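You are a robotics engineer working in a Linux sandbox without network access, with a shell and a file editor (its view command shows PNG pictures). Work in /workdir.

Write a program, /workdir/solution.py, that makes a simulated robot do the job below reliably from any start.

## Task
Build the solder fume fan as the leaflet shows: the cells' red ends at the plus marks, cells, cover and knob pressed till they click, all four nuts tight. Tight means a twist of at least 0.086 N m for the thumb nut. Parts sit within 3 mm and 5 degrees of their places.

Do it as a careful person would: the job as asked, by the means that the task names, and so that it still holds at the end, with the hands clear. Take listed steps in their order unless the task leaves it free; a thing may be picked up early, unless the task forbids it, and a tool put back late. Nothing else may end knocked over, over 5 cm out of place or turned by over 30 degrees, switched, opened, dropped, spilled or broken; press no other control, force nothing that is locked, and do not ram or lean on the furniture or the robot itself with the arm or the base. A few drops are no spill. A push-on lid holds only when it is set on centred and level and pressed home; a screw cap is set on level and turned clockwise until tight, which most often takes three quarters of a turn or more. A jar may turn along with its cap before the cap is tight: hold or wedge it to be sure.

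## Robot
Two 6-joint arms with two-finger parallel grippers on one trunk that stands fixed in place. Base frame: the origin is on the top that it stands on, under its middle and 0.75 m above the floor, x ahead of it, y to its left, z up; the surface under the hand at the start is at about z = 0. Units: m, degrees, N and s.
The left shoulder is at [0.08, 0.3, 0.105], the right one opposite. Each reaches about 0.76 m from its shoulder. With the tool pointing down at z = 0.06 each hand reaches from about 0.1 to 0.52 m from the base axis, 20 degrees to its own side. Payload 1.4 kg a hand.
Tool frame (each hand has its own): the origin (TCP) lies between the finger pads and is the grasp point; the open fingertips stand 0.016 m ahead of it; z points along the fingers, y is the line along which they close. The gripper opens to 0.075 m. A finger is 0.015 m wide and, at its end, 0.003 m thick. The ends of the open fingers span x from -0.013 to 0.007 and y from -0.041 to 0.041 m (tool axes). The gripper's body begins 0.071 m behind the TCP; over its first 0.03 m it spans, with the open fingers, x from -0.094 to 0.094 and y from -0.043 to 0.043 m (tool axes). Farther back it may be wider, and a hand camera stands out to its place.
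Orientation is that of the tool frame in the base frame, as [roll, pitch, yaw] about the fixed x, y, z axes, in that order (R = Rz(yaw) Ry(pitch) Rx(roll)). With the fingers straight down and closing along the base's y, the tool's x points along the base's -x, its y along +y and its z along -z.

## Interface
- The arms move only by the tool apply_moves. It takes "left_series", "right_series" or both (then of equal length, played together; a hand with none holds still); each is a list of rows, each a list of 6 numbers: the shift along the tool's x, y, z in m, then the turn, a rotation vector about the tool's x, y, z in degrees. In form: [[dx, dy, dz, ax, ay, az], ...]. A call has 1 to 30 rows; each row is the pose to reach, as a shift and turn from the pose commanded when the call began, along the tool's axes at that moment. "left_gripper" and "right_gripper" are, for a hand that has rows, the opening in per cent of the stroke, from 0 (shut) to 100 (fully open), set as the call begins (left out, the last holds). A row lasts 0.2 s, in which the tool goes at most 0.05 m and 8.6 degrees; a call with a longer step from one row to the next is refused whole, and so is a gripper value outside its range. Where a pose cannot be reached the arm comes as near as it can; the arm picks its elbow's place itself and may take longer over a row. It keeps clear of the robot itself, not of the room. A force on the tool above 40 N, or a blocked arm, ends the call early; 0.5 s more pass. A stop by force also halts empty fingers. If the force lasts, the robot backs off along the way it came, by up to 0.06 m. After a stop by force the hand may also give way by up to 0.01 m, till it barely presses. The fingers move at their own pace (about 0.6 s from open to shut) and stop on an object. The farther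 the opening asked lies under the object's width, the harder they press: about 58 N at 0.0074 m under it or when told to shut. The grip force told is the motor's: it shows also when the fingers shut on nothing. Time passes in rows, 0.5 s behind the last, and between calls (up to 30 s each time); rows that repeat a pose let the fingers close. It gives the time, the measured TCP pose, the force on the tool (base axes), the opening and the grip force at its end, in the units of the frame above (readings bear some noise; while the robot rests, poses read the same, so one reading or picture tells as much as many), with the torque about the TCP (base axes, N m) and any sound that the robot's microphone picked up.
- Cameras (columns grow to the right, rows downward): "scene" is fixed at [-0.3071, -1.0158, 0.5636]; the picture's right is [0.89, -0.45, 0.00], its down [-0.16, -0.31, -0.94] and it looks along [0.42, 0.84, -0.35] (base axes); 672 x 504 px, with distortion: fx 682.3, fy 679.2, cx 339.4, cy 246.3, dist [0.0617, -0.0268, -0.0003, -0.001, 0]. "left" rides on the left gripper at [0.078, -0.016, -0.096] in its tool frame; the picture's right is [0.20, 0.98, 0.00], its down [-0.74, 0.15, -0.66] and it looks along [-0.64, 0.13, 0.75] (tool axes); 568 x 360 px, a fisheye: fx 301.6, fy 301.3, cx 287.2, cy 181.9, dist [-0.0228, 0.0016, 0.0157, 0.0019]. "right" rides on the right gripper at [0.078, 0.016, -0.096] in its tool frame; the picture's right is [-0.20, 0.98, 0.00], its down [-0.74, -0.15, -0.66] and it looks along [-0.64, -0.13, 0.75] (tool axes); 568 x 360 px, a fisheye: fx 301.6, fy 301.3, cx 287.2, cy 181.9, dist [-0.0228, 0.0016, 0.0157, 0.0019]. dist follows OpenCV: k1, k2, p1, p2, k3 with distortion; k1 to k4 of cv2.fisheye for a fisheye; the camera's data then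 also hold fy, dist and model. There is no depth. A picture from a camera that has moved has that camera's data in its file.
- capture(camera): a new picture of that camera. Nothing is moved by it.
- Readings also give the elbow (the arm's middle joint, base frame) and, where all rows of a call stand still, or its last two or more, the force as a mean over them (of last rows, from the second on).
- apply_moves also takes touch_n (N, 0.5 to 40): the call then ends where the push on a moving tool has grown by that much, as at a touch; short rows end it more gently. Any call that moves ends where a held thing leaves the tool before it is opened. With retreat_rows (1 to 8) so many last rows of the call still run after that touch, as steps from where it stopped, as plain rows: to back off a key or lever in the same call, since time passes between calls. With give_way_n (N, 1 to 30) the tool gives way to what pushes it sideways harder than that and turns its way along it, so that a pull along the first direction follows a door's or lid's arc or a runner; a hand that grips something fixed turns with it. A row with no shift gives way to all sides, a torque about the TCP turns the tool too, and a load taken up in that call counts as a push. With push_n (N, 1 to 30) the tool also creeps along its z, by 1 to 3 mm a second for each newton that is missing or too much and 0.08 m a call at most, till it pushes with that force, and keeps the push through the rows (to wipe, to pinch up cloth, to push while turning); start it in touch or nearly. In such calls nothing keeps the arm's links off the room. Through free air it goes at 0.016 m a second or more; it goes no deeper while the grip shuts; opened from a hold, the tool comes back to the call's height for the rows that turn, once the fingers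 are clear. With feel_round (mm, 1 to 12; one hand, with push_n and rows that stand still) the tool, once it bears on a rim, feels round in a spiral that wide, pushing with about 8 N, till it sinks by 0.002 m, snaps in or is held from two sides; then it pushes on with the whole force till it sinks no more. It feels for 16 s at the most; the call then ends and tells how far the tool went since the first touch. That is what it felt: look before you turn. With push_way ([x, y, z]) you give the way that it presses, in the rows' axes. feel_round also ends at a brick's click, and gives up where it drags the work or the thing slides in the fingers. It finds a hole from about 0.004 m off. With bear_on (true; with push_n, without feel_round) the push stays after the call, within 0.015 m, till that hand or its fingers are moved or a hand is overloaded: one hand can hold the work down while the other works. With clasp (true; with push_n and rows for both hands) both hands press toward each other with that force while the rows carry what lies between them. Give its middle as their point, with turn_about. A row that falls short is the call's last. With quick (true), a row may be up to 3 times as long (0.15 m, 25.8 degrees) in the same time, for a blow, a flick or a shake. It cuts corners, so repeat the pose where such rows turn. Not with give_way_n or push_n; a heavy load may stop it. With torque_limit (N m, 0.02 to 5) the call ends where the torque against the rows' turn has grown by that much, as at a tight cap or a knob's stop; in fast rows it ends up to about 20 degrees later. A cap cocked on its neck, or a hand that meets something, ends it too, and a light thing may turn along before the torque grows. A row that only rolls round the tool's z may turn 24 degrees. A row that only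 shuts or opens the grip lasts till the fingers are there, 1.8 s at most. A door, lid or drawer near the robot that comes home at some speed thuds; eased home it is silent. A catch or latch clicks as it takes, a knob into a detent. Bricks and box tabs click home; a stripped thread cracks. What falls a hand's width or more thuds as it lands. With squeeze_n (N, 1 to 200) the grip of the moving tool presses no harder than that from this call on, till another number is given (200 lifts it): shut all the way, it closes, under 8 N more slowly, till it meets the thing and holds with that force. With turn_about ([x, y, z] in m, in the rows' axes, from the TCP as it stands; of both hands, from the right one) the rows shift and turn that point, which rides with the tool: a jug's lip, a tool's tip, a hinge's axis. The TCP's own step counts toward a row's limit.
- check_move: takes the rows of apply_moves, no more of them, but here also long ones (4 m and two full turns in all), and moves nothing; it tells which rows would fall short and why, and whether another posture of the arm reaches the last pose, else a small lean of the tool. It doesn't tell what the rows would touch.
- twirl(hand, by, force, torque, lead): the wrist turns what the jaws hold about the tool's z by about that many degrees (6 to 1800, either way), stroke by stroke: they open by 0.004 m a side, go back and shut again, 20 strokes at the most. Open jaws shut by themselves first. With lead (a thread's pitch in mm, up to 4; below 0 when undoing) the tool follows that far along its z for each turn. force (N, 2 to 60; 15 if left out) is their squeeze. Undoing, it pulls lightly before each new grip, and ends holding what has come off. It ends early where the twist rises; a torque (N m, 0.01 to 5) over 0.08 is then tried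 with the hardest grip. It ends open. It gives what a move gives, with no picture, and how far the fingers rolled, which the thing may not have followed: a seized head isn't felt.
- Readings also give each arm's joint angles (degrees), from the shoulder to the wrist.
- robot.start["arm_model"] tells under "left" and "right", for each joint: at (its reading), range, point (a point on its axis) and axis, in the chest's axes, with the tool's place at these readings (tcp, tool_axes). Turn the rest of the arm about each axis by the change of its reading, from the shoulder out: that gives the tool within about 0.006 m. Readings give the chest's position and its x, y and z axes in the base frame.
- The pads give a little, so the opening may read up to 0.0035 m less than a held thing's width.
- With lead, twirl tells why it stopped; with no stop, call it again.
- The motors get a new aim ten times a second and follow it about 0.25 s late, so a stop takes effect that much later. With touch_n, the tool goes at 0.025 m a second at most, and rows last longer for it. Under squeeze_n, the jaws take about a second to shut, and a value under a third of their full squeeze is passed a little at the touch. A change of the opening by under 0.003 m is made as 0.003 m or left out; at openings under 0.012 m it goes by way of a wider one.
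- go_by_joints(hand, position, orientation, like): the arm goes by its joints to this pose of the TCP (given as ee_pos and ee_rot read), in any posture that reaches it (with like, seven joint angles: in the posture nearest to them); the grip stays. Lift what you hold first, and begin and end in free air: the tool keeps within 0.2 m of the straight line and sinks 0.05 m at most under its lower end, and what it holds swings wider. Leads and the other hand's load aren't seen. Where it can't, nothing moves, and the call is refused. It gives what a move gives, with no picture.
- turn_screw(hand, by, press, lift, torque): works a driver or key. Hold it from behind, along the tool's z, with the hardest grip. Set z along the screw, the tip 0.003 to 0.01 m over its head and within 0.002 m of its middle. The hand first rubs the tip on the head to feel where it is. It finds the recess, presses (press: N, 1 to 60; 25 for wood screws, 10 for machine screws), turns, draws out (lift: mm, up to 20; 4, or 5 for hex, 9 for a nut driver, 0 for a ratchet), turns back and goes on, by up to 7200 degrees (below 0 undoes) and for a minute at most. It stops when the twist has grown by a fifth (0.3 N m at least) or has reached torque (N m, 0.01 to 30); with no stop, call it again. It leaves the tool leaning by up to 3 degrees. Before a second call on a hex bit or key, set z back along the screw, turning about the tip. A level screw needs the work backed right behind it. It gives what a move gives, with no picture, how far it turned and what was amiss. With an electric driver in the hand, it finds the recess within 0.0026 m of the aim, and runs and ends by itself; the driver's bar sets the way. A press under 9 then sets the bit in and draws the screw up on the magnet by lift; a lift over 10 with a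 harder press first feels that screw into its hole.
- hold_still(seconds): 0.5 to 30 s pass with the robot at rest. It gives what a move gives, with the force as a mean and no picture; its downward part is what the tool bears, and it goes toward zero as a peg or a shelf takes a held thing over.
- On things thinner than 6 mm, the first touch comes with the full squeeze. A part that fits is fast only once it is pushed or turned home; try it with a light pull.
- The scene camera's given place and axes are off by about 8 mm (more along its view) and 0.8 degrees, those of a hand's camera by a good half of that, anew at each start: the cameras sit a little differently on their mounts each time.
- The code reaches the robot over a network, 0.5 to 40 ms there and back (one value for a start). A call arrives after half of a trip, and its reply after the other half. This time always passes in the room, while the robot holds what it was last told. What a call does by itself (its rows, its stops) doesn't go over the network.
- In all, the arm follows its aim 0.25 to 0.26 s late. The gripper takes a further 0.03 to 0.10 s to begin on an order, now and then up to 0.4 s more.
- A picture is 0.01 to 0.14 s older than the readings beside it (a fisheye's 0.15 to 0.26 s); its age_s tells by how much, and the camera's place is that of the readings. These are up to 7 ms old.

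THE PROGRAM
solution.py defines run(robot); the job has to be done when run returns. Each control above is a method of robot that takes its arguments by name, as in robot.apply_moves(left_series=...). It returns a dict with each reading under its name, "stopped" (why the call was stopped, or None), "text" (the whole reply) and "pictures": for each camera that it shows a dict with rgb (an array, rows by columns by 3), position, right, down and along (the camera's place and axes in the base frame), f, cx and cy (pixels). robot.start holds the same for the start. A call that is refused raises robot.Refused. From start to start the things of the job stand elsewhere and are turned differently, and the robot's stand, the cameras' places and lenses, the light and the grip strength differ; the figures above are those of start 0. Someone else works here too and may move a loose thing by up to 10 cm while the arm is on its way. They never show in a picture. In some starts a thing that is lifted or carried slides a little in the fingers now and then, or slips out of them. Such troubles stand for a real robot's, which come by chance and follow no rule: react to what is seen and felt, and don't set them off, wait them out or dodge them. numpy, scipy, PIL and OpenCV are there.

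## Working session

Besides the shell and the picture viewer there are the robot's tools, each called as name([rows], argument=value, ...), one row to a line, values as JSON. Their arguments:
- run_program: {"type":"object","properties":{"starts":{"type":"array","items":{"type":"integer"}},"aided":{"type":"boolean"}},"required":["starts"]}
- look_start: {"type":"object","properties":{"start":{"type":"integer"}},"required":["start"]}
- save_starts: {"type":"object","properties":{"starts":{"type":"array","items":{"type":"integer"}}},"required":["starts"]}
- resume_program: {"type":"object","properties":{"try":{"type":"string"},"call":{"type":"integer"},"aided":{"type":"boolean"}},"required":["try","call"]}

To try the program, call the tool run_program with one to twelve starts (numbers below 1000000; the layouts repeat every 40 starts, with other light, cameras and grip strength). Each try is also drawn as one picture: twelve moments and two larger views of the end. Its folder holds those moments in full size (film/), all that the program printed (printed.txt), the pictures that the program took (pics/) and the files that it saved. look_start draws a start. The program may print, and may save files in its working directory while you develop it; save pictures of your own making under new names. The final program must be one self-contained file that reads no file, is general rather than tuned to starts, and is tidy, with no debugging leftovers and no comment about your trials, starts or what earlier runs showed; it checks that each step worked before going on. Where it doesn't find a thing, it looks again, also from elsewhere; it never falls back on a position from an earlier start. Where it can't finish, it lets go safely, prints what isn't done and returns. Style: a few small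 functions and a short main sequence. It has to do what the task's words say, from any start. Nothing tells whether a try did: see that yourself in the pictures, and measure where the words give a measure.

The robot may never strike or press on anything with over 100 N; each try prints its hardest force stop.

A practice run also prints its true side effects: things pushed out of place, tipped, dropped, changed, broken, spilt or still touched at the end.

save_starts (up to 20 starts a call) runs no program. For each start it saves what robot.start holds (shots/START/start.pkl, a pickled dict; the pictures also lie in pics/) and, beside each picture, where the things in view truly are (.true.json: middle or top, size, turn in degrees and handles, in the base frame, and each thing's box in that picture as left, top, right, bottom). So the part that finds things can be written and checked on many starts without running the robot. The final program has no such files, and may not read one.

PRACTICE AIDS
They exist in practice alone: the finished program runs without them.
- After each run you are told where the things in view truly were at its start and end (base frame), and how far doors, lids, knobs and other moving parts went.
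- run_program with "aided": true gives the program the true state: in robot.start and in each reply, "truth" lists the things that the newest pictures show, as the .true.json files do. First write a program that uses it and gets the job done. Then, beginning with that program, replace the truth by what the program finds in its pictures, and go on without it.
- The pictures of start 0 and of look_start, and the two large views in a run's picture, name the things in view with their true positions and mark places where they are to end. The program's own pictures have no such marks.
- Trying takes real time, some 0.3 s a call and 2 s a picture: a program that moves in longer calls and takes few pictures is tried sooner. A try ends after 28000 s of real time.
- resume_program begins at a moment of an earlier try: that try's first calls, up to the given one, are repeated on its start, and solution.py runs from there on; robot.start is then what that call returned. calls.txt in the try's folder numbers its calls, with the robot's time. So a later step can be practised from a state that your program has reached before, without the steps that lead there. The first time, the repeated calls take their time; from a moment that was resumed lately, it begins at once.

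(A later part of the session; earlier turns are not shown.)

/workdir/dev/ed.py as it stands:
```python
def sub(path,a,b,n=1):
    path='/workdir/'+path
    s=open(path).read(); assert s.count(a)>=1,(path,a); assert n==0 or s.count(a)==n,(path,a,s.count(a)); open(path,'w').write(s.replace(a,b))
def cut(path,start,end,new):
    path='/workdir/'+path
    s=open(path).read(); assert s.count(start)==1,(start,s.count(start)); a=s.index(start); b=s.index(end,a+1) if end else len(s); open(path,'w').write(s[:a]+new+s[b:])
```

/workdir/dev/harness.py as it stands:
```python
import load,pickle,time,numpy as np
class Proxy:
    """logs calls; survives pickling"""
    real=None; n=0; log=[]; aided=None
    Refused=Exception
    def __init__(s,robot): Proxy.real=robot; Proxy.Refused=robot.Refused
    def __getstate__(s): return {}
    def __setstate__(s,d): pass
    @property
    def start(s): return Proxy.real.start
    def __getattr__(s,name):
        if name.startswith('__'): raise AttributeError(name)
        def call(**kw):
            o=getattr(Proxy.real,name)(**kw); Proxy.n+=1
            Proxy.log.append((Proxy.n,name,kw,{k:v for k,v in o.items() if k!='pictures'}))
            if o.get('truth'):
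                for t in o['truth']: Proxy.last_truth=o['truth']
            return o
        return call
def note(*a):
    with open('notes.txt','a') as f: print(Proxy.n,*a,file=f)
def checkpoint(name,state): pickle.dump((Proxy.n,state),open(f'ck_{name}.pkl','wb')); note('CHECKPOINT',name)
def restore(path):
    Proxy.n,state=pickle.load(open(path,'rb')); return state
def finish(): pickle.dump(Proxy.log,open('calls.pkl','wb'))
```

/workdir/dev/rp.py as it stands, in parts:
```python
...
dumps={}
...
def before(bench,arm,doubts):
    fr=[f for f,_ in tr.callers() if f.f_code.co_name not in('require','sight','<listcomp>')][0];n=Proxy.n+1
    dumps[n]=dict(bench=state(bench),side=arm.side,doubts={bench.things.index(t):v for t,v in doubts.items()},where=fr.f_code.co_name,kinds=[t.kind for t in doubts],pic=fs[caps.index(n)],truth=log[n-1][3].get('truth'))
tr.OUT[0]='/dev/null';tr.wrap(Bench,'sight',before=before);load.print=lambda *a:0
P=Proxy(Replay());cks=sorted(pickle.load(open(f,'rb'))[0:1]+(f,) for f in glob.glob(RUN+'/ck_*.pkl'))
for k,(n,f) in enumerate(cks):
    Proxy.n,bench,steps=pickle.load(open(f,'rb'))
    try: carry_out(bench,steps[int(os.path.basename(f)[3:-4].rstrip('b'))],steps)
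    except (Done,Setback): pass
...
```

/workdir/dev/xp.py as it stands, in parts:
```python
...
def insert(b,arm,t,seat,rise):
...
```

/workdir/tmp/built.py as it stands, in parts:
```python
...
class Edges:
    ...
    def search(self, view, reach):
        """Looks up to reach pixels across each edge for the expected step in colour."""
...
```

View /workdir/tmp/a.png

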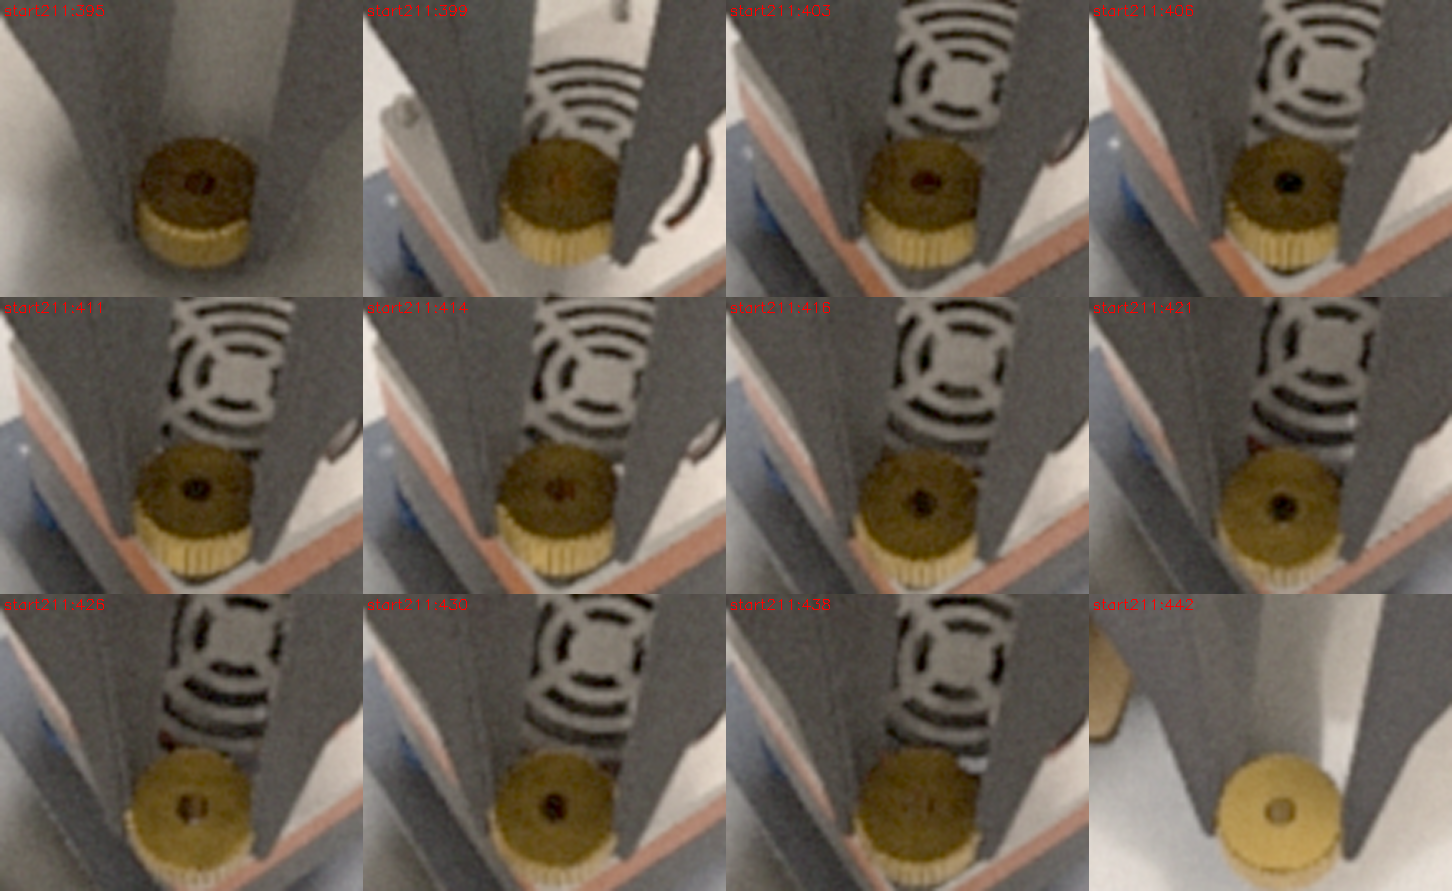

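```bash
cd /workdir; ls -la tmp/dump; cat dev/t_slide.py | head -50; cat src/c_view.py; grep -n "nut\|knob" src/b_shapes.py
```

```text
total 2908328
drwxr-xr-x  2 agent agent      4096 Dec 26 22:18 .
drwxr-xr-x 18 agent agent      4096 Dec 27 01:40 ..
-rw-r--r--  1 agent agent  79277736 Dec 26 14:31 027_start0.pkl
-rw-r--r--  1 agent agent  19450432 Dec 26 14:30 027_start15.pkl
-rw-r--r--  1 agent agent  29489557 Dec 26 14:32 027_start18.pkl
-rw-r--r--  1 agent agent  23470418 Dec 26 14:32 027_start2.pkl
-rw-r--r--  1 agent agent  76940173 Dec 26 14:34 027_start24.pkl
-rw-r--r--  1 agent agent  21452798 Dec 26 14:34 027_start3.pkl
-rw-r--r--  1 agent agent  73815848 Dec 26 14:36 027_start37.pkl
-rw-r--r--  1 agent agent  28928534 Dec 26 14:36 027_start5.pkl
-rw-r--r--  1 agent agent  46350646 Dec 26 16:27 029_start1.pkl
-rw-r--r--  1 agent agent  58728813 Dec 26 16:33 029_start10.pkl
-rw-r--r--  1 agent agent  32601615 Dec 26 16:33 029_start11.pkl
-rw-r--r--  1 agent agent  60340781 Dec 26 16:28 029_start4.pkl
-rw-r--r--  1 agent agent  44051999 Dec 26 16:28 029_start6.pkl
-rw-r--r--  1 agent agent  82645600 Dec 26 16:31 029_start7.pkl
-rw-r--r--  1 agent agent  45198474 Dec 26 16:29 029_start8.pkl
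-rw-r--r--  1 agent agent  47811835 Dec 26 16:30 029_start9.pkl
-rw-r--r--  1 agent agent  22039626 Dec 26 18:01 030_start14.pkl
-rw-r--r--  1 agent agent  19440617 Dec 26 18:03 030_start15.pkl
-rw-r--r--  1 agent agent  65228105 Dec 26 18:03 030_start16.pkl
-rw-r--r--  1 agent agent  23745401 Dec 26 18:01 030_start3.pkl
-rw-r--r--  1 agent agent 155625155 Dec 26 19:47 031_start10.pkl
-rw-r--r--  1 agent agent 150553525 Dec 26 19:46 031_start14.pkl
-rw-r--r--  1 agent agent 199070149 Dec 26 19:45 031_start16.pkl
-rw-r--r--  1 agent agent 263638764 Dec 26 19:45 031_start3.pkl
-rw-r--r--  1 agent agent  56721697 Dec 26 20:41 032_start23.pkl
-rw-r--r--  1 agent agent  60790683 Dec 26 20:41 032_start27.pkl
-rw-r--r--  1 agent agent 541842713 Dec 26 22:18 q_034_start110.pkl
-rw-r--r--  1 agent agent 648788581 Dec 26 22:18 q_034_start30.pkl
from dv import *
import multiprocessing as mp
def one(r):
    D=dump(r);out=[];seq=[]
    def flush():
        if len(seq)>1:
            tr=np.array([s[2] for s in seq]);es=np.array([s[3] for s in seq])
            if np.abs(tr).max()>2.4 or np.abs(es).max()>1.6: out.append('%s %d %s '%(r,seq[0][0],seq[0][1])+' | '.join('%s t%d est%s'%(s[2].round(0).astype(int),s[4],s[3].round(1)) for s in seq[:3]+seq[3:][-1:]))
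            out.append(None)
        seq.clear()
    for n in sorted(D):
        if D[n]['where'] not in('pick','enter','put_aside'): flush();continue
        if len(seq)>4: continue
        b,arm,db,d=open_at(r,n);t=b.held(arm)
        if not t: continue
        b.sight(arm,db);e=true_of(d,b,t)
        if not e: continue
        est=b.belief.x[t.block][:3]*1e3;Rt=(inverse(b.base.T)@arm.tool.T)[:3,:3]
        seq.append((n,t.kind,est-e[0]@Rt,est,e[1]))
    flush();return out
cv2.setNumThreads(1)
runs=[os.path.basename(p)[:-4] for p in sorted(glob.glob('/workdir/tmp/dump/02[79]*.pkl'))]
with mp.Pool(2) as p: R=[x for o in p.map(one,runs,1) for x in o]
print(sum(x is None for x in R),'carries');print('\n'.join(x for x in R if x))
# ---------------------------------------------------------------- pictures

CONTRAST = np.array([[.33, .34, .33], [1, -1, 0], [.5, .5, -1]])
GAMMA = 1.6


class View:
    """A hand camera's picture, with the arm's readings at that moment."""

    def __init__(self, picture, tool):
        self.tool, self.readings, self.gap = tool, (tool.q, tool.play, tool.gap), tool.gap
        self.rgb = cv2.GaussianBlur(picture['rgb'].astype(np.float32), (0, 0), 0.5)
        self.focus = np.array([picture['f'], picture['fy']])
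        self.middle = np.array([picture['cx'], picture['cy']])
        self.bend = np.r_[np.array(picture['dist'][:4], float)[::-1], 1]
        self.size = np.array(self.rgb.shape[1::-1])
        self.T = tool.camera.T

    def colours(self):
        """Each pixel's colour against the table's, and whether the hand leaves it free."""
        coarse = np.stack(np.meshgrid(np.arange(2, self.size[0], 4), np.arange(2, self.size[1], 4)), -1)
        rays = self.rays(coarse.reshape(-1, 2))
        free = np.isinf(cast(hand_pieces(self.T @ inverse(self.tool.camera.local), self.gap), self.T[:3, 3], rays)[0])
        near = self.rgb[2::4, 2::4].reshape(-1, 3)[free & (rays[:, 2] < -0.5)]
        low, high = np.percentile(near.sum(1), (50, 85))
        white = np.median(near[(near.sum(1) >= low) & (near.sum(1) <= high)], axis=0)
        free = cv2.resize(cv2.erode(free.reshape(coarse.shape[:2]).astype(np.float32), np.ones((3, 3))), tuple(self.size))
        return np.dstack([np.log((self.rgb + 4) / (white + 4)) @ CONTRAST.T, free]).astype(np.float32)

    def pixels(self, points):
        p = (points - self.T[:3, 3]) @ self.T[:3, :3]
        r = np.hypot(p[..., 0], p[..., 1]) + 1e-12
        angle = np.arctan2(r, p[..., 2])
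        return p[..., :2] * (angle * np.polyval(self.bend, angle ** 2) / r)[..., None] * self.focus + self.middle

    def rays(self, pixels):
        m = (pixels - self.middle) / self.focus
        r = angle = np.hypot(m[..., 0], m[..., 1]) + 1e-12
        for _ in range(4):
            angle = r / np.polyval(self.bend, angle ** 2)
        return np.concatenate([m * (np.sin(angle) / r)[..., None], np.cos(angle)[..., None]], -1) @ self.T[:3, :3].T

    def shades_at(self, points):
        """Colours at a grid of points in the room, and how well each is seen."""
        seen = cv2.remap(self.colours, self.pixels(points).astype(np.float32), None, cv2.INTER_LINEAR)
        return seen[..., :3], seen[..., 3] * np.minimum((0.25 / np.linalg.norm(points - self.T[:3, 3], axis=-1)) ** 4, 1.5)

    def inside(self, pixels, border=5):
        return ((pixels > border) & (pixels < self.size - 1 - border)).all(-1)


def cast(pieces, eye, rays):
    """For each ray the distance to the nearest (solid, pose) piece, its number and its shading."""
    depth, which, shade = np.full(len(rays), np.inf), np.full(len(rays), -1), np.ones(len(rays))
    for k, (solid, T) in enumerate(pieces):
        to_centre = act(T, solid.centre) - eye
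        far = np.linalg.norm(to_centre)
        near = np.flatnonzero(rays @ to_centre > (np.sqrt(far ** 2 - solid.radius ** 2) if far > solid.radius else -far))
        if len(near):
            t, face = solid.hit((eye - T[:3, 3]) @ T[:3, :3], rays[near] @ T[:3, :3])
            first = t < depth[near]
            near = near[first]
            depth[near], which[near] = t[first], k
            shade[near] = 0.55 + 0.45 * np.clip(solid.normals[face[first]] @ T[2, :3], 0, 1)
    return depth, which, shade


class Edges:
    """The edges of some pieces as they should show in a view, and where they are found."""

    def __init__(self, view, pieces, wanted):
        eye = view.T[:3, 3]
        rows = [np.zeros((0, 7))]
        for k in np.flatnonzero(wanted):
            solid, T = pieces[k]
            shown = solid.outline((eye - T[:3, 3]) @ T[:3, :3])
            rows.append(np.c_[act(T, solid.points[shown]), solid.steps[shown] @ T[:3, :3].T, np.full(shown.sum(), k)])
        rows = np.concatenate(rows)
        rows = rows[view.inside(view.pixels(rows[:, :3]))]
        self.points, self.piece = rows[:, :3], rows[:, 6].astype(int)
        self.limit = np.array([solid.reach for solid, _ in pieces])[self.piece] * MM
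        self.limit = np.maximum(self.limit * view.focus[0] / np.linalg.norm(self.points - eye, axis=1), 2.6)
        self.pixels = view.pixels(self.points)
        along = view.pixels(self.points + rows[:, 3:6]) - self.pixels
        length = np.linalg.norm(along, axis=1) + 1e-9
        self.share = np.minimum(length / 3, 1)
        self.normal = along[:, ::-1] * [-1, 1] / length[:, None]
        rays = np.concatenate([view.rays(self.pixels + side * self.normal) for side in (0, -1, 1)])
        depth, which, shade = (a.reshape(3, -1) for a in cast(pieces, eye, rays))
        colours = np.array([COLOURS[solid.colour] for solid, _ in pieces] + [COLOURS['table']])[which]
        colours[..., 0] += np.log(shade)
        shiny = np.array([solid.colour == 'brass' for solid, _ in pieces] + [False])[which] & (shade > 0.97)
        colours = np.stack([colours, np.where(shiny[..., None], COLOURS['glint'], colours)], 2)
        self.step = np.nan_to_num(colours[2] - colours[1])
        self.keep((depth[0] > np.linalg.norm(self.points - eye, axis=1) - 0.6 * MM)
                  & (np.linalg.norm(self.step[:, 0], axis=1) > 0.2) & (self.share > 0.1))

    def keep(self, chosen):
        for name, value in vars(self).items():
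            setattr(self, name, value[chosen])

    def search(self, view, reach):
        """Looks up to reach pixels across each edge for the expected step in colour."""
        k = np.arange(-reach.max() - 2, reach.max() + 2.1, 0.5)
        grid = (self.pixels[:, None, None] + k[:, None, None] * self.normal[:, None, None]
                + np.array([-1.2, 0, 1.2])[:, None] * (self.normal[:, ::-1] * [1, -1])[:, None, None])
        grid = grid.astype(np.float32).reshape(len(grid), -1, 2)
        profile = cv2.remap(view.rgb, grid, None, cv2.INTER_LINEAR, borderMode=cv2.BORDER_REPLICATE)
        profile, k = profile.reshape(len(grid), -1, 3, 3).mean(2), k[2:-2]
        steps = np.log((profile[:, 4:] + 6) / (profile[:, :-4] + 6)) @ CONTRAST.T
        size = np.linalg.norm(self.step, axis=2, keepdims=True) + 1e-9
        score = self.step / size @ steps.swapaxes(1, 2)
        off_colour = np.sqrt(np.maximum((steps ** 2).sum(2)[:, None] - score ** 2, 0))
        score = np.minimum(score - 0.3 * off_colour, 0.6 * size + 0.2 * score).max(1)
        best = np.arange(len(grid)), (score * np.exp(-0.5 * (k / reach[:, None]) ** 2) * (abs(k) <= reach[:, None])).argmax(1)
        slope = profile[:, 4:] ** GAMMA - profile[:, :-4] ** GAMMA
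        slope = np.maximum((slope * slope[best][:, None]).sum(2), 0)
        slope = (slope / (slope[best][:, None] + 1e-9)) ** 2
        self.offset = k[best[1]]
        for _ in range(3):
            weight = slope * np.exp(-0.5 * ((k - self.offset[:, None]) / 1.2) ** 2) + 1e-9
            self.offset = (weight @ k) / weight.sum(1)
        self.strength = np.clip((score[best] - 0.05) / 0.15, 0, 1)

    def gradient(self, view):
        """Pixels that each edge moves along its normal, per metre along each axis."""
        return np.stack([((view.pixels(self.points + 1e-5 * e) - self.pixels) * self.normal).sum(1) for e in np.eye(3)], 1) / 1e-5


126:    'knob': [lathe([(16.5, 0), (16.5, 15)], 'yellow')],
135:    'nut': [lathe([(16.9, 3.2), (16.9, 11.6)], 'brass'), lathe([(12.5, 0), (12.5, 3.2)], 'brass', reach=VAGUE),
```

```bash
cd /workdir; python - <<'E'
import re,glob,numpy as np
hs=[]
for f in sorted(glob.glob('runs/03[4-7]_*/notes.txt')):
    kind=None;seq=[]
    L=open(f).read().split('\n')
    for i,l in enumerate(L):
        m=re.search(r'STEP (\d+) (\w+)',l)
        if m: kind=m[2]
        m=re.search(r'move -1.4 h (\S+)',l)
        if m and kind=='nut':
            ok='stroke' in L[i+1] or 'stroke' in L[i+2]
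            hs.append((float(m[1]),ok,f.split('/')[1],l.split()[0]))
h=np.array([x[0] for x in hs]);print(len(h));print(*zip(np.arange(0,8,.25),np.histogram(h,np.arange(0,8.1,.25))[0]))
print([x for x in hs if x[0]<3.2])
E
```

```text
159
(np.float64(0.0), np.int64(0)) (np.float64(0.25), np.int64(1)) (np.float64(0.5), np.int64(0)) (np.float64(0.75), np.int64(0)) (np.float64(1.0), np.int64(1)) (np.float64(1.25), np.int64(1)) (np.float64(1.5), np.int64(3)) (np.float64(1.75), np.int64(0)) (np.float64(2.0), np.int64(7)) (np.float64(2.25), np.int64(3)) (np.float64(2.5), np.int64(8)) (np.float64(2.75), np.int64(10)) (np.float64(3.0), np.int64(29)) (np.float64(3.25), np.int64(19)) (np.float64(3.5), np.int64(22)) (np.float64(3.75), np.int64(12)) (np.float64(4.0), np.int64(17)) (np.float64(4.25), np.int64(4)) (np.float64(4.5), np.int64(4)) (np.float64(4.75), np.int64(2)) (np.float64(5.0), np.int64(2)) (np.float64(5.25), np.int64(4)) (np.float64(5.5), np.int64(4)) (np.float64(5.75), np.int64(1)) (np.float64(6.0), np.int64(2)) (np.float64(6.25), np.int64(0)) (np.float64(6.5), np.int64(1)) (np.float64(6.75), np.int64(1)) (np.float64(7.0), np.int64(0)) (np.float64(7.25), np.int64(0)) (np.float64(7.5), np.int64(1)) (np.float64(7.75), np.int64(0))
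[(3.0, True, '035_start0', '448'), (2.7, True, '035_start1', '492'), (2.4, True, '035_start1', '570'), (3.0, True, '035_start2', '375'), (3.0, True, '035_start2', '445'), (3.0, True, '035_start23', '354'), (3.1, True, '035_start23', '425'), (2.8, True, '035_start23', '583'), (2.2, True, '035_start32', '539'), (2.6, True, '035_start33', '599'), (3.0, True, '035_start34', '414'), (2.5, True, '035_start34', '486'), (1.7, True, '035_start34', '622'), (2.0, True, '035_start35', '557'), (3.0, True, '035_start36', '391'), (2.9, True, '035_start36', '461'), (3.0, True, '035_start36', '530'), (3.0, True, '035_start38', '381'), (2.9, True, '035_start39', '370'), (2.7, True, '035_start39', '505'), (1.4, True, '035_start39', '572'), (2.9, True, '036_start204', '427'), (3.1, True, '036_start204', '499'), (3.1, True, '036_start205', '367'), (2.7, True, '036_start205', '434'), (2.4, True, '036_start205', '569'), (2.0, True, '036_start206', '367'), (3.1, True, '036_start206', '570'), (2.8, True, '036_start207', '360'), (3.1, True, '036_start207', '567'), (3.1, True, '036_start209', '366'), (3.1, True, '036_start209', '433'), (2.2, True, '036_start209', '566'), (2.4, True, '036_start211', '601'), (3.1, True, '036_start212', '355'), (3.1, True, '036_start218', '475'), (2.1, True, '036_start218', '556'), (1.1, True, '036_start218', '632'), (3.1, True, '036_start230', '579'), (2.9, True, '036_start230', '645'), (2.9, True, '036_start270', '538'), (2.6, True, '037_start14', '561'), (2.7, True, '037_start203', '439'), (3.0, True, '037_start208', '460'), (3.0, True, '037_start213', '488'), (2.8, True, '037_start213', '558'), (1.7, True, '037_start223', '381'), (2.5, True, '037_start229', '426'), (3.1, True, '037_start229', '575'), (2.8, True, '037_start231', '454'), (0.4, True, '037_start231',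 '595'), (2.2, True, '037_start237', '589'), (2.2, True, '037_start27', '357'), (2.8, True, '037_start27', '563'), (3.1, True, '037_start69', '472'), (1.5, True, '037_start69', '688')]
```

```bash
cd /workdir; cat dev/dv.py; cat dev/rq.py | head -30; python - <<'E'
import re,glob,numpy as np
rows=[]
for f in sorted(glob.glob('runs/03[4-7]_*/notes.txt')):
    kind=None;last=None;p=None
    L=open(f).read().split('\n')
    for i,l in enumerate(L):
        m=re.search(r'STEP (\d+) (\w+)',l)
        if m: kind=m[2]
        m=re.search(r'(pick|enter) \w f\S+ nut (\S+)/\d+ in\[(.*?)\|(.*?)\]',l)
        if m:
            last=np.array((m[3]+' '+m[4]).split(),float)
            if m[1]=='pick': p=last;k=0
        m=re.search(r'move -1.4 h (\S+) (\[.*\])',l)
        if m and kind=='nut':
            ok='stroke' in L[i+1] or 'stroke' in L[i+2];k+=1
            rows.append((float(m[1]),ok,f.split('/')[1],l.split()[0],k,p,last,m[2]))
rows.sort(key=lambda r:r[0])
for r in rows[:26]+rows[-28:]: print(r[0],r[1],r[2],r[3],'try',r[4],'pick',r[5][[0,2,4]],'last',r[6][[0,2,4]],r[7])
A=np.array([[r[0],r[6][2],r[6][0],r[6][4]] for r in rows if r[1] and r[4]==1])
print(np.corrcoef(A.T)[0],A.std(0),(A[:,0]+A[:,1]).std(),(A[:,0]+A[:,1]).mean())
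E
```

```text
"""helpers on dumps"""
import load
from load import *
_D={};Bench.map_clutter=lambda *a:0
def dump(r):
    if r not in _D: _D.clear();_D[r]=pickle.load(open('/workdir/tmp/dump/%s.pkl'%r,'rb'))
    return _D[r]
def open_at(r,n):
    d=dump(r)[n];b=pickle.loads(d['bench']);arm=[a for a in b.arms if a.side==d['side']][0]
    j=json.load(open(d['pic'][:-3]+'json'));j['rgb']=np.ascontiguousarray(cv2.imread(d['pic'])[:,:,::-1]);arm.view=lambda:View(j,arm.tool)
    return b,arm,{b.things[k]:v for k,v in d['doubts'].items()},d
def overlay(b,arm,txt='',sc=2.4,crop=(140,50,430,260)):
    v=b.view;owners=[arm.tool]+b.known();e,o,J=edge_terms(v,owners,owners);e.search(v,np.full(len(o),2.))
    im=np.ascontiguousarray(show(v,e.pixels,(e.strength*(abs(e.offset)<1.3))>.5,sc,crop));cv2.putText(im,txt,(4,16),0,.55,(0,0,255),2);return im
def true_of(d,b,thing):
    """the truth's centre of a thing in the frame of the true base"""
    tr=[t for t in d['truth'] if kind_of(t)];base=[t for t in tr if kind_of(t)=='base'];ts=[t for t in tr if kind_of(t)==thing.kind]
    if not base or not ts: return None
    B=flat_pose((*base[0]['centre'][:2],0),base[0]['yaw']);mid=np.mean([s.centre for s in SOLIDS[thing.kind][:1]],0)*(0,0,1)
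    mine=act(inverse(b.base.T)@thing.T,mid);t=min(ts,key=lambda t:np.linalg.norm(act(inverse(B),np.array(t['centre']))-mine))
    return (mine-act(inverse(B),np.array(t['centre'])))*1e3,t['tilt']
if __name__=='__main__':
    ims=[]
    for n in map(int,sys.argv[2:]):
        b,arm,db,d=open_at(sys.argv[1],n);b.sight(arm,db);t=list(db)[0]
        ims.append(overlay(b,arm,'%d %s %.2f'%(n,t.kind,b.view.scores[t][0]),*eval(os.environ.get('Z','()'))));print(n,d['where'],b.belief.x[t.block]*[1e3,1e3,1e3,57,57,57],true_of(d,b,t))
    tile(ims,min(2,len(ims)))
"""rq.py run: replays a fetch run and dumps the state at each inspection"""
import sys,os
RUN='/workdir/runs/'+sys.argv[1];os.environ['SRC']=open(RUN+'/src.txt').read()
import load,tr
from load import *
from harness import Proxy
log=pickle.load(open(RUN+'/calls.pkl','rb'))
caps=[l[0] for l in log if l[1]=='capture']
fs=sorted([x for x in glob.glob(RUN+'/pics/*.png') if '/000_' not in x],key=lambda x:int(x.split('/')[-1].split('_')[0]))[-len(caps):]
def picture(n):
    p=fs[caps.index(n)];j=json.load(open(p[:-3]+'json'));j['rgb']=np.ascontiguousarray(cv2.imread(p)[:,:,::-1]);return j
class Done(BaseException): pass
class Replay:
    Refused=KeyError;start=pickle.load(open(RUN+'/start.pkl','rb'))
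    def next(s,name):
        if Proxy.n>=len(log): raise Done
        l=log[Proxy.n];assert l[1]==name,(l[:2],name);return dict(l[3])
    def apply_moves(s,**k): return s.next('apply_moves')
    def capture(s,camera):
        o=s.next('capture');o['pictures']={camera:picture(Proxy.n+1)};return o
dumps=[]
def after(r,bench,arm,T): dumps.append((Proxy.n,[f.f_code.co_name for f,_ in tr.callers()][0],pickle.dumps(bench)))
tr.wrap(Bench,'look_from',after);P=Proxy(Replay());f=glob.glob(RUN+'/ck_f*.pkl')[0];Proxy.n,bench,steps=pickle.load(open(f,'rb'));t=bench.things[int(f.split('ck_f')[1][:-4])]
step=[s for s in steps if s.kind==t.kind][0]
for k in range(12):
    try: try_step(bench,step,[t])
    except Setback: pass
    except (Done,AssertionError): break
pickle.dump(dumps,open('/workdir/tmp/dump/q_%s.pkl'%sys.argv[1],'wb'));print(len(dumps))
0.4 True 037_start231 595 try 1 pick [-0.2  0.  -1.3] last [-0.4  1.3  1.4] [-0.9, -0.3, 1.4]
1.1 True 036_start218 632 try 1 pick [ 0.3  0.  -0.4] last [-1.3  1.9  1.2] [1.3, -1.0, 3.0]
1.4 True 035_start39 572 try 1 pick [-0.2  0.  -0.2] last [-0.9  1.4  1.3] [0.3, -2.3, 2.2]
1.5 True 037_start69 688 try 1 pick [-0.2 -0.1 -0.3] last [-2.8  1.8 -7.2] [1.1, -5.0, 2.8]
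1.7 True 035_start34 622 try 1 pick [0. 0. 0.] last [-0.3  1.2  3.8] [1.9, -1.9, 2.6]
1.7 True 037_start223 381 try 1 pick [-0.3 -0.2 -1.4] last [-1.9  1.2 -2.4] [-1.3, 0.7, 0.5]
2.0 True 035_start35 557 try 1 pick [-1.  -0.2  0.1] last [-0.8 -0.1 -0.2] [0.5, -2.2, 4.1]
2.0 True 036_start206 367 try 1 pick [-0.2 -0.  -0.7] last [-0.4  0.4 -0.2] [0.6, 0.6, 2.6]
2.1 True 036_start218 556 try 1 pick [-0.5 -0.1 -0.8] last [-0.5 -0.3 -1.6] [0.4, -2.0, 4.1]
2.2 True 035_start32 539 try 1 pick [-0.7 -0.  -0.7] last [-0.9  0.  -1.5] [0.6, 1.2, 6.3]
2.2 True 036_start209 566 try 1 pick [0. 0. 0.] last [-0.5 -0.   2.9] [-0.3, 1.4, 0.0]
2.2 True 037_start237 589 try 1 pick [0.3 0.  0.7] last [0.3 0.1 1.3] [-0.2, -1.1, 2.0]
2.2 True 037_start27 357 try 1 pick [ 0.1 -0.1 -0.4] last [-0.9  0.6 -3.3] [-2.3, -3.4, 0.9]
2.4 True 035_start1 570 try 1 pick [-0.  -0.1 -0.4] last [-0.2  0.5  2.8] [-1.5, 2.5, 1.0]
2.4 True 036_start205 569 try 1 pick [-0.4  0.   0.3] last [-0.6  0.3  0.7] [0.7, -0.9, 1.0]
2.4 True 036_start211 601 try 1 pick [-0.1 -0.1  0.2] last [-0.5  0.1 -1.4] [0.8, -2.2, 2.7]
2.5 True 035_start34 486 try 1 pick [0.  0.  0.3] last [-0.4  0.7  1.5] [2.3, -3.6, 3.1]
2.5 True 037_start229 426 try 1 pick [-0.5 -0.1 -0.4] last [-0.9  0.2 -1. ] [-0.1, 0.6, 2.6]
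2.6 True 035_start33 599 try 1 pick [0.4 0.1 1.4] last [0.4 0.8 4.2] [-1.2, 0.1, 1.6]
2.6 True 037_start14 561 try 1 pick [0. 0. 0.] last [-0.   0.7  2.7] [0.9, -3.0, 3.7]
2.7 True 035_start1 492 try 1 pick [ 0.1 -0.1 -0.5] last [ 0.1 -0.4 -1.6] [1.6, 2.6, 4.3]
2.7 True 035_start39 505 try 1 pick [-0.   0.1  1.7] last [ 0.  -0.1 -0.6] [-0.1, 1.6, 2.1]
2.7 True 036_start205 434 try 1 pick [ 0.   0.  -0.6] last [-0.2  0.4 -0.9] [0.8, 0.7, 1.5]
2.7 True 037_start203 439 try 1 pick [-0.2  0.  -0.1] last [-0.6  0.5 -1.1] [2.0, 1.6, 2.9]
2.8 True 035_start23 583 try 1 pick [ 0.1 -0.  -0.6] last [-0.1  0.  -2. ] [0.1, 0.7, 3.1]
2.8 True 036_start207 360 try 1 pick [-0.1 -0.  -0.5] last [-0.3  0.3 -0.7] [1.6, 1.9, 4.1]
4.2 True 037_start203 577 try 1 pick [-0.2 -0.  -0.3] last [-0.3  0.1 -0.3] [1.4, 2.7, 5.1]
4.2 True 037_start27 494 try 1 pick [-0.  -0.1 -1.1] last [-0.1 -1.  -3.6] [1.6, -2.7, 4.5]
4.3 True 035_start23 494 try 1 pick [-0.3 -0.2 -1.3] last [-0.4 -0.9 -3.1] [1.6, -1.9, 4.9]
4.4 True 035_start0 516 try 1 pick [ 0.2 -0.1 -1. ] last [-0.2 -0.7 -1.9] [0.7, -0.6, 2.6]
4.4 True 036_start208 548 try 2 pick [-0.4 -0.  -1.3] last [-0.9  0.9  5.3] [-0.8, -1.0, 4.5]
4.4 True 037_start14 429 try 1 pick [ 0.  -0.2 -1.4] last [-0.1 -0.4 -1.9] [1.4, -1.5, 4.5]
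4.5 False 036_start208 545 try 1 pick [-0.4 -0.  -1.3] last [-0.7  0.6  6.1] [3.3, 0.4, 6.6]
4.6 False 036_start211 404 try 1 pick [ 0.2 -0.1 -0.8] last [ 0.4 -0.7 -0.6] [1.6, -0.8, 4.3]
4.7 False 035_start38 517 try 2 pick [-0.1 -0.2 -1.6] last [ 0.2 -1.5 -5.8] [0.6, -2.2, 5.0]
4.7 False 036_start212 423 try 1 pick [ 0.1 -0.2 -0.9] last [-0.1 -0.4 -2.7] [-0.6, 1.2, 1.9]
4.8 False 036_start211 412 try 3 pick [ 0.2 -0.1 -0.8] last [ 0.6 -1.  -0.6] [2.2, -3.0, 5.5]
4.9 False 037_start231 882 try 1 pick [0. 0. 0.] last [0. 0. 0.] [0.7, -1.2, 3.1]
5.0 False 037_start231 887 try 2 pick [0. 0. 0.] last [0. 0. 0.] [1.3, -2.3, 3.2]
5.1 False 036_start211 409 try 2 pick [ 0.2 -0.1 -0.8] last [ 0.6 -1.  -0.6] [0.9, -1.9, 4.8]
5.3 False 036_start211 417 try 4 pick [ 0.2 -0.1 -0.8] last [  1.6  -1.3 -14. ] [-1.2, 0.7, 3.2]
5.3 False 037_start231 901 try 4 pick [0. 0. 0.] last [ 0.1 -0.6 14.1] [0.0, 1.6, 3.0]
5.4 False 037_start231 894 try 3 pick [0. 0. 0.] last [ 0.  -0.6 12.3] [1.7, -2.7, 3.2]
5.4 False 037_start231 904 try 5 pick [0. 0. 0.] last [ 0.3 -0.6 14.4] [1.3, -0.1, 2.9]
5.5 False 036_start211 436 try 7 pick [ 0.2 -0.1 -0.8] last [  3.2  -1.7 -12.6] [0.6, -1.8, 4.7]
5.6 False 037_start231 910 try 7 pick [0. 0. 0.] last [ 0.5 -0.8 15.2] [-0.6, -1.6, 3.0]
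5.6 False 037_start231 913 try 8 pick [0. 0. 0.] last [ 0.5 -0.8 15.2] [0.3, -0.6, 3.9]
5.6 False 037_start231 919 try 10 pick [0. 0. 0.] last [ 0.8 -0.9 16.3] [0.6, -0.7, 3.4]
5.9 False 035_start38 514 try 1 pick [-0.1 -0.2 -1.6] last [ -0.8  -2.3 -10.4] [-1.1, -1.5, 4.4]
6.1 False 037_start231 907 try 6 pick [0. 0. 0.] last [ 0.4 -0.7 14.8] [-0.1, -0.9, 4.4]
6.2 False 037_start231 916 try 9 pick [0. 0. 0.] last [ 0.7 -0.8 16. ] [0.9, -1.4, 4.6]
6.5 False 036_start211 433 try 6 pick [ 0.2 -0.1 -0.8] last [  2.8  -0.9 -12.4] [2.6, -4.3, 5.9]
6.8 False 036_start211 424 try 5 pick [ 0.2 -0.1 -0.8] last [  1.6  -1.  -15.7] [2.6, -2.6, 5.1]
7.6 False 036_start211 439 try 8 pick [ 0.2 -0.1 -0.8] last [  3.2  -1.7 -12.6] [1.9, -1.9, 5.6]
[ 1.         -0.53700029  0.26405923 -0.15882053] [0.67888343 0.59522306 0.53579647 2.51815683] 0.6174005575228243 3.3738805970149257
```

```bash
cd /workdir; rm tmp/dump/*.pkl; python - <<'E'
import sys;sys.path.insert(0,'dev')
from ed import *
sub('dev/rp.py',"""for k,(n,f) in enumerate(cks):
""","""for k,(n,f) in enumerate(cks):
    if os.environ.get('ST') and os.path.basename(f)[3:-4] not in os.environ['ST'].split(','): continue
""")
sub('dev/rp.py',"""    dumps[n]=dict""","""    if os.environ.get('ST') and fr.f_code.co_name not in('pick','enter','put_aside'): return
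    dumps[n]=dict""")
E
cd dev; time ST=12,13,14,15,3 OMP_NUM_THREADS=1 python rp.py 037_start69 037_start231 037_start25 036_start211 036_start218 037_start223 036_start208 036_start212 037_start27 036_start206 036_start209 037_start237 037_start14 037_start229 037_start203 037_start213 2>&1 | tail -30
```

```text
Still running in the background as job /tmp/bash_jobs.1000/4fff23891e14 (pid 13323).
```

```bash
cd /workdir; cat src/b_shapes.py; cat dev/t_body2.py | head -40
```

```text
# ---------------------------------------------------------------- shapes

COLOURS = {  # logarithms, against the table top: brightness, red over green, yellow over blue
    'table': (0, 0, 0), 'slab': (-.55, -.06, -.15), 'slot': (-1.1, -.03, -.1), 'steel': (-.55, 0, 0),
    'black': (-1.35, 0, 0), 'finger': (-1.5, 0, 0), 'white': (.17, 0, 0), 'hole': (-2, np.nan, np.nan),
    'red': (-.68, .85, .5), 'green': (-.55, -.62, .08), 'teal': (-.6, -.74, -.41), 'blue': (-.68, -.42, -.74),
    'orange': (-.48, .64, .92), 'foam': (-1.35, 0, 0), 'brass': (-.45, .22, .85), 'glint': (.3, .02, .2),
    'yellow': (-.22, .19, 1.15)}
BOLD, PLAIN, FINE, VAGUE = 99, 5, 2, 0  # from how many mm away a piece's edges are sought


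class Solid:
    """A convex piece of a model: its planes, and sample points along its edges."""

    def __init__(self, corners, colour, reach=BOLD):
        corners = np.asarray(corners, float)
        hull = ConvexHull(corners)
        planes, face = np.unique(hull.equations.round(5) + 0.0, axis=0, return_inverse=True)
        self.colour, self.reach = colour, reach
        self.normals, self.offsets = planes[:, :3], -planes[:, 3] * MM
        self.centre = (corners.min(0) + corners.max(0)) / 2 * MM
        self.radius = np.linalg.norm(corners * MM - self.centre, axis=1).max()
        self.painted = np.ptp(corners, axis=0).min() < 0.5
        samples = []
        for i, k in itertools.product(range(len(hull.simplices)), range(3)):
            f, g = face[i], face[hull.neighbors[i, k]]
            a, b = corners[np.delete(hull.simplices[i], k)] * MM
            length = np.linalg.norm(b - a)
            if f < g and length > 0.3 * MM:
                n = int(np.ceil(length / (3 * MM)))
                samples += [[*(a + (b - a) * (u + 0.5) / n), *((b - a) / n), f, g] for u in range(n)]
        samples = np.array(samples)
        self.points, self.steps, self.faces = samples[:, :3], samples[:, 3:6], samples[:, 6:].astype(int)
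        self.crease = (self.normals[self.faces].prod(1).sum(1) < 0.55) & (not self.painted and colour != 'foam')

    def outline(self, eye):
        """Which samples lie on edges that show from there."""
        facing = (self.normals @ eye > self.offsets)[self.faces]
        return (facing[:, 0] != facing[:, 1]) | (facing.all(1) & self.crease)

    def hit(self, eye, rays):
        """Distance along each ray (inf for a miss) and the face that it meets."""
        slope = rays @ self.normals.T + 1e-12
        t = (self.offsets - self.normals @ eye) / slope
        entry = np.where(slope < 0, t, -1.0)
        near = entry.max(1)
        return np.where((near > 0) & (near <= np.where(slope > 0, t, 9).min(1)), near, np.inf), entry.argmax(1)

    def distance(self, points):
        return (points @ self.normals.T - self.offsets).max(1)


def block(width, depth, low, high, colour, at=(0, 0), corner=0.0, reach=BOLD):
    arc = np.radians(np.arange(0, 91, 22.5))
    ring = [(at[0] + sx * (width / 2 - corner + corner * np.cos(a)), at[1] + sy * (depth / 2 - corner + corner * np.sin(a)))
            for sx in (-1, 1) for sy in (-1, 1) for a in arc]
    return Solid([(*p, z) for p in set(ring) for z in (low, high)], colour, reach)


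def lathe(profile, colour, at=(0, 0), lying=False, reach=BOLD):
    """A round piece from (diameter, height) pairs; a lying one has its axis along x."""
    n = 24 if profile[0][0] > 5 else 12
    angles = np.arange(n) * 2 * np.pi / n
    scale = 0.5 * (1 + 3.3 / n ** 2)
    corners = np.array([(at[0] + d * scale * np.cos(a), at[1] + d * scale * np.sin(a), z) for d, z in profile for a in angles])
    return Solid(corners[:, [2, 0, 1]] if lying else corners, colour, reach)


def spot(diameter, height, colour, at=(0, 0), reach=FINE):
    return lathe([(diameter, height), (diameter, height + 0.02)], colour, at, reach=reach)


def patch(width, depth, height, colour, at=(0, 0), corner=0.0, reach=BOLD):
    return block(width, depth, height, height + 0.02, colour, at, corner, reach)


SLAB_TOP, FLOOR_TOP, ROD_TOP, SHAFT_TOP = 16.0, 18.0, 73.0, 27.6
STACK, HOLDER, SHAFT = np.array([42.0, 8.0]), np.array([-40.2, 8.0]), np.array([4.0, -34.0])
HOLES = np.array([(25, 25), (-25, 25), (-25, -25), (25, -25)], float)
BAYS = np.array([(0, 15.2), (0, -15.2)])
PILLARS = np.array([(60, 300), (60, -300)])
KEEP_OUT = [block(72, 200, 0, 54, 'black', at) for at in PILLARS]  # over each plate; a hand cannot go in there


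def base_solids():
    solids = [block(162, 92, 0, SLAB_TOP - 0.3, 'slab', corner=7),
              block(70.7, 53, SLAB_TOP, FLOOR_TOP, 'black', HOLDER, reach=VAGUE),
              lathe([(9.6, SLAB_TOP), (9.6, 18)], 'steel', SHAFT, reach=VAGUE),
              lathe([(5, 18), (5, SHAFT_TOP)], 'steel', SHAFT, reach=VAGUE)]
    solids += [patch(37.8, 3, SLAB_TOP, 'slot', STACK + (0, 6 * k), 1.4, FINE) for k in range(-3, 4)]
    solids += [lathe([(3.6, SLAB_TOP), (3.6, ROD_TOP - 1.2), (2, ROD_TOP)], 'steel', STACK + h) for h in HOLES]
    solids += [block(1.2, 53, FLOOR_TOP, 31.4, 'black', HOLDER + (x, 0)) for x in (-34.6, 34.6)]
    for bay in HOLDER + BAYS:
        solids += [patch(12.9, 12.9, FLOOR_TOP + 0.05, 'red', bay + (24.1, 0)),
                   patch(8, 3.7, FLOOR_TOP + 0.05, 'white', bay + (-24, 3.2))]
        solids += [block(7, 1.2, FLOOR_TOP, 29, 'black', bay + (x, y), reach=VAGUE) for x in (-23, 23) for y in (-10, 10)]
    return solids


def trunk_solids():
    """The robot's own foot and pole, and the pillars of its arms on their plates."""
    ring = [(18 * np.cos(a), 18 * np.sin(a), 0) for a in np.arange(12) * np.pi / 6]
    return [lathe([(100, 0), (100, 45)], 'steel'), lathe([(80, 45), (70, 75), (50, 105)], 'black', reach=VAGUE),
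            Solid(np.r_[np.add(ring, (5, 0, 100)), np.add(ring, (-75, 0, 320))], 'black', VAGUE),
            *(lathe([(66, 0), (66, 170)], 'black', at, reach=VAGUE) for at in PILLARS),
            *(block(70, 200, 0, 2, 'black', at, reach=VAGUE) for at in PILLARS)]


def case_solids():
    """The arcade stick case that shares the table. Its top looks like the table, so it is told by its holes."""
    holes = [(24, (44, y)) for y in (37, 73)] + [(30, (x - row, y)) for x, y in ((0, 0), (6, 36), (6, 73), (-6, 109)) for row in (0, 38)]
    return [block(160, 240, 0, 50, 'steel', (-15, 92), 10, VAGUE), lathe([(9, 50), (9, 84)], 'steel', (-19, 168), reach=VAGUE),
            *(spot(diameter, 50.05, 'hole', at, VAGUE) for diameter, at in holes)]


def corner_holes(height):
    return [spot(4.2, height + 0.05, 'hole', h, PLAIN) for h in HOLES]


SOLIDS = {
    'base': base_solids(),
    'trunk': trunk_solids(),
    'case': case_solids(),
    'cell': [lathe([(18, -32.5), (18, 20.5)], 'green', lying=True), lathe([(18, 20.5), (18, 32.5)], 'red', lying=True)],
    'cover': [block(76, 58, 0, 24, 'teal', corner=3)],
    'knob': [lathe([(16.5, 0), (16.5, 15)], 'yellow')],
    'spacer': [lathe([(12.8, 0.4), (12.8, 8.6)], 'blue'), spot(4.2, 9, 'hole')],
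    'fan': [block(60, 60, 0, 25, 'black', corner=3), spot(19.3, 25.05, 'white', reach=BOLD)] + corner_holes(25),
    'frame': [block(60, 9.75, 0, 12, 'orange', (0, y), 3) for y in (-25.1, 25.1)] + corner_holes(12)
    + [block(9.75, 54, 0, 12, 'orange', (x, 0)) for x in (-25.1, 25.1)] + [block(41, 41, 0, 2, 'black', reach=VAGUE)],
    'filter': [block(39, 39, 0.4, 9, 'foam', corner=1.5)],
    'guard': [block(60, 60, 0, 5, 'white', corner=3)] + corner_holes(5)
    + [spot(d, 5.05 + k * 0.03, ('slot', 'white')[k % 2]) for k, d in enumerate((45, 40.4, 35.6, 31, 26.2, 21.6, 16.8, 12.2))]
    + [patch(46, 2.4, 5.35, 'white', reach=VAGUE), patch(2.4, 46, 5.35, 'white', reach=VAGUE)],
    'nut': [lathe([(16.9, 3.2), (16.9, 11.6)], 'brass'), lathe([(12.5, 0), (12.5, 3.2)], 'brass', reach=VAGUE),
            spot(3.8, 12, 'hole')]}


FINGER_TIP = 16.0
FINGER_RINGS = [  # corners of a finger's cross sections, from its tip up
    [(6.5, -0.35, 14.7), (6.5, 2.9, 14.7), (-6, 0, 14.9), (-6, 3.2, 14.9)],
    [(6.4, 0.86, -9.8), (5.9, 7.42, -9.8), (-26.7, 0.45, -9.6), (-26.7, 6, -9.6)],
    [(6.3, 2.34, -39.7), (6.3, 19.23, -39.7), (-55.4, 2.87, -39.4), (-55.4, 16, -39.4)],
    [(8, 2.4, -51), (8, 26, -51), (-95, 3, -51), (-95, 26, -51)],
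    [(8, 2.4, -72), (8, 28, -72), (-95, 3, -72), (-95, 28, -72)]]
FINGERS = {side: [Solid(np.array(FINGER_RINGS[k] + FINGER_RINGS[k + 1]) * (1, side, 1), 'finger', BOLD if k < 2 else VAGUE) for k in range(4)]
           for side in (1, -1)}
PALM = block(102, 90, -110, -60, 'finger', (-43, 0), reach=VAGUE)


def hand_pieces(T, gap):
    return [(solid, T @ pose((0, side * gap / 2, 0))) for side in FINGERS for solid in FINGERS[side]] + [(PALM, T)]


import load
from load import *
ev,ok=pickle.load(open('/workdir/tmp/body.pkl','rb'))
class A:
    def __init__(s,sign): s.sign=sign;s.pillar=pose((0.06,0.3*sign,0.105));s.tool=s
    def angles_for(s,T): return arm_angles(inverse(s.pillar)@T)
arms={'left':A(1),'right':A(-1)}
def info(e):
    run,n,side,T,gap,msg=e;arm=arms[side];gap=round(gap,2)
    pts=act(T,hand_points(arm,gap)[0]);d=[s.distance(pts) for s in SOLIDS['trunk'][:3]];k=int(np.argmin([x.min() for x in d]))
    return pillar_room(arm,T,gap),[x.min() for x in d],hand_points(arm,gap)[0][d[k].argmin()]
if __name__=='__main__':
    last=None
    for e in ev:
        p,d,pt=info(e)
        if p>0.006 and (last is None or np.linalg.norm(last-e[3][:3,3])>0.004): print(e[0],e[1],e[2][0],(e[3][:3,3]*1e3).round(),'h%.0f'%((yaw_of(e[3])+360)%360-180),'gap%.0f'%(e[4]*1e3),'p%.0f'%(p*1e3),(np.array(d)*1e3).round(),(pt*1e3).round())
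        last=e[3][:3,3]
    r=sorted([(min(info(e)[1]),i) for i,e in enumerate(ok)])[:14]
    for _,i in r:
        e=ok[i];p,d,pt=info(e);print('OK',e[0],e[1],e[2][0],(e[3][:3,3]*1e3).round(),'h%.0f'%((yaw_of(e[3])+360)%360-180),'gap%.0f'%(e[4]*1e3),(np.array(d)*1e3).round(),(pt*1e3).round())
```

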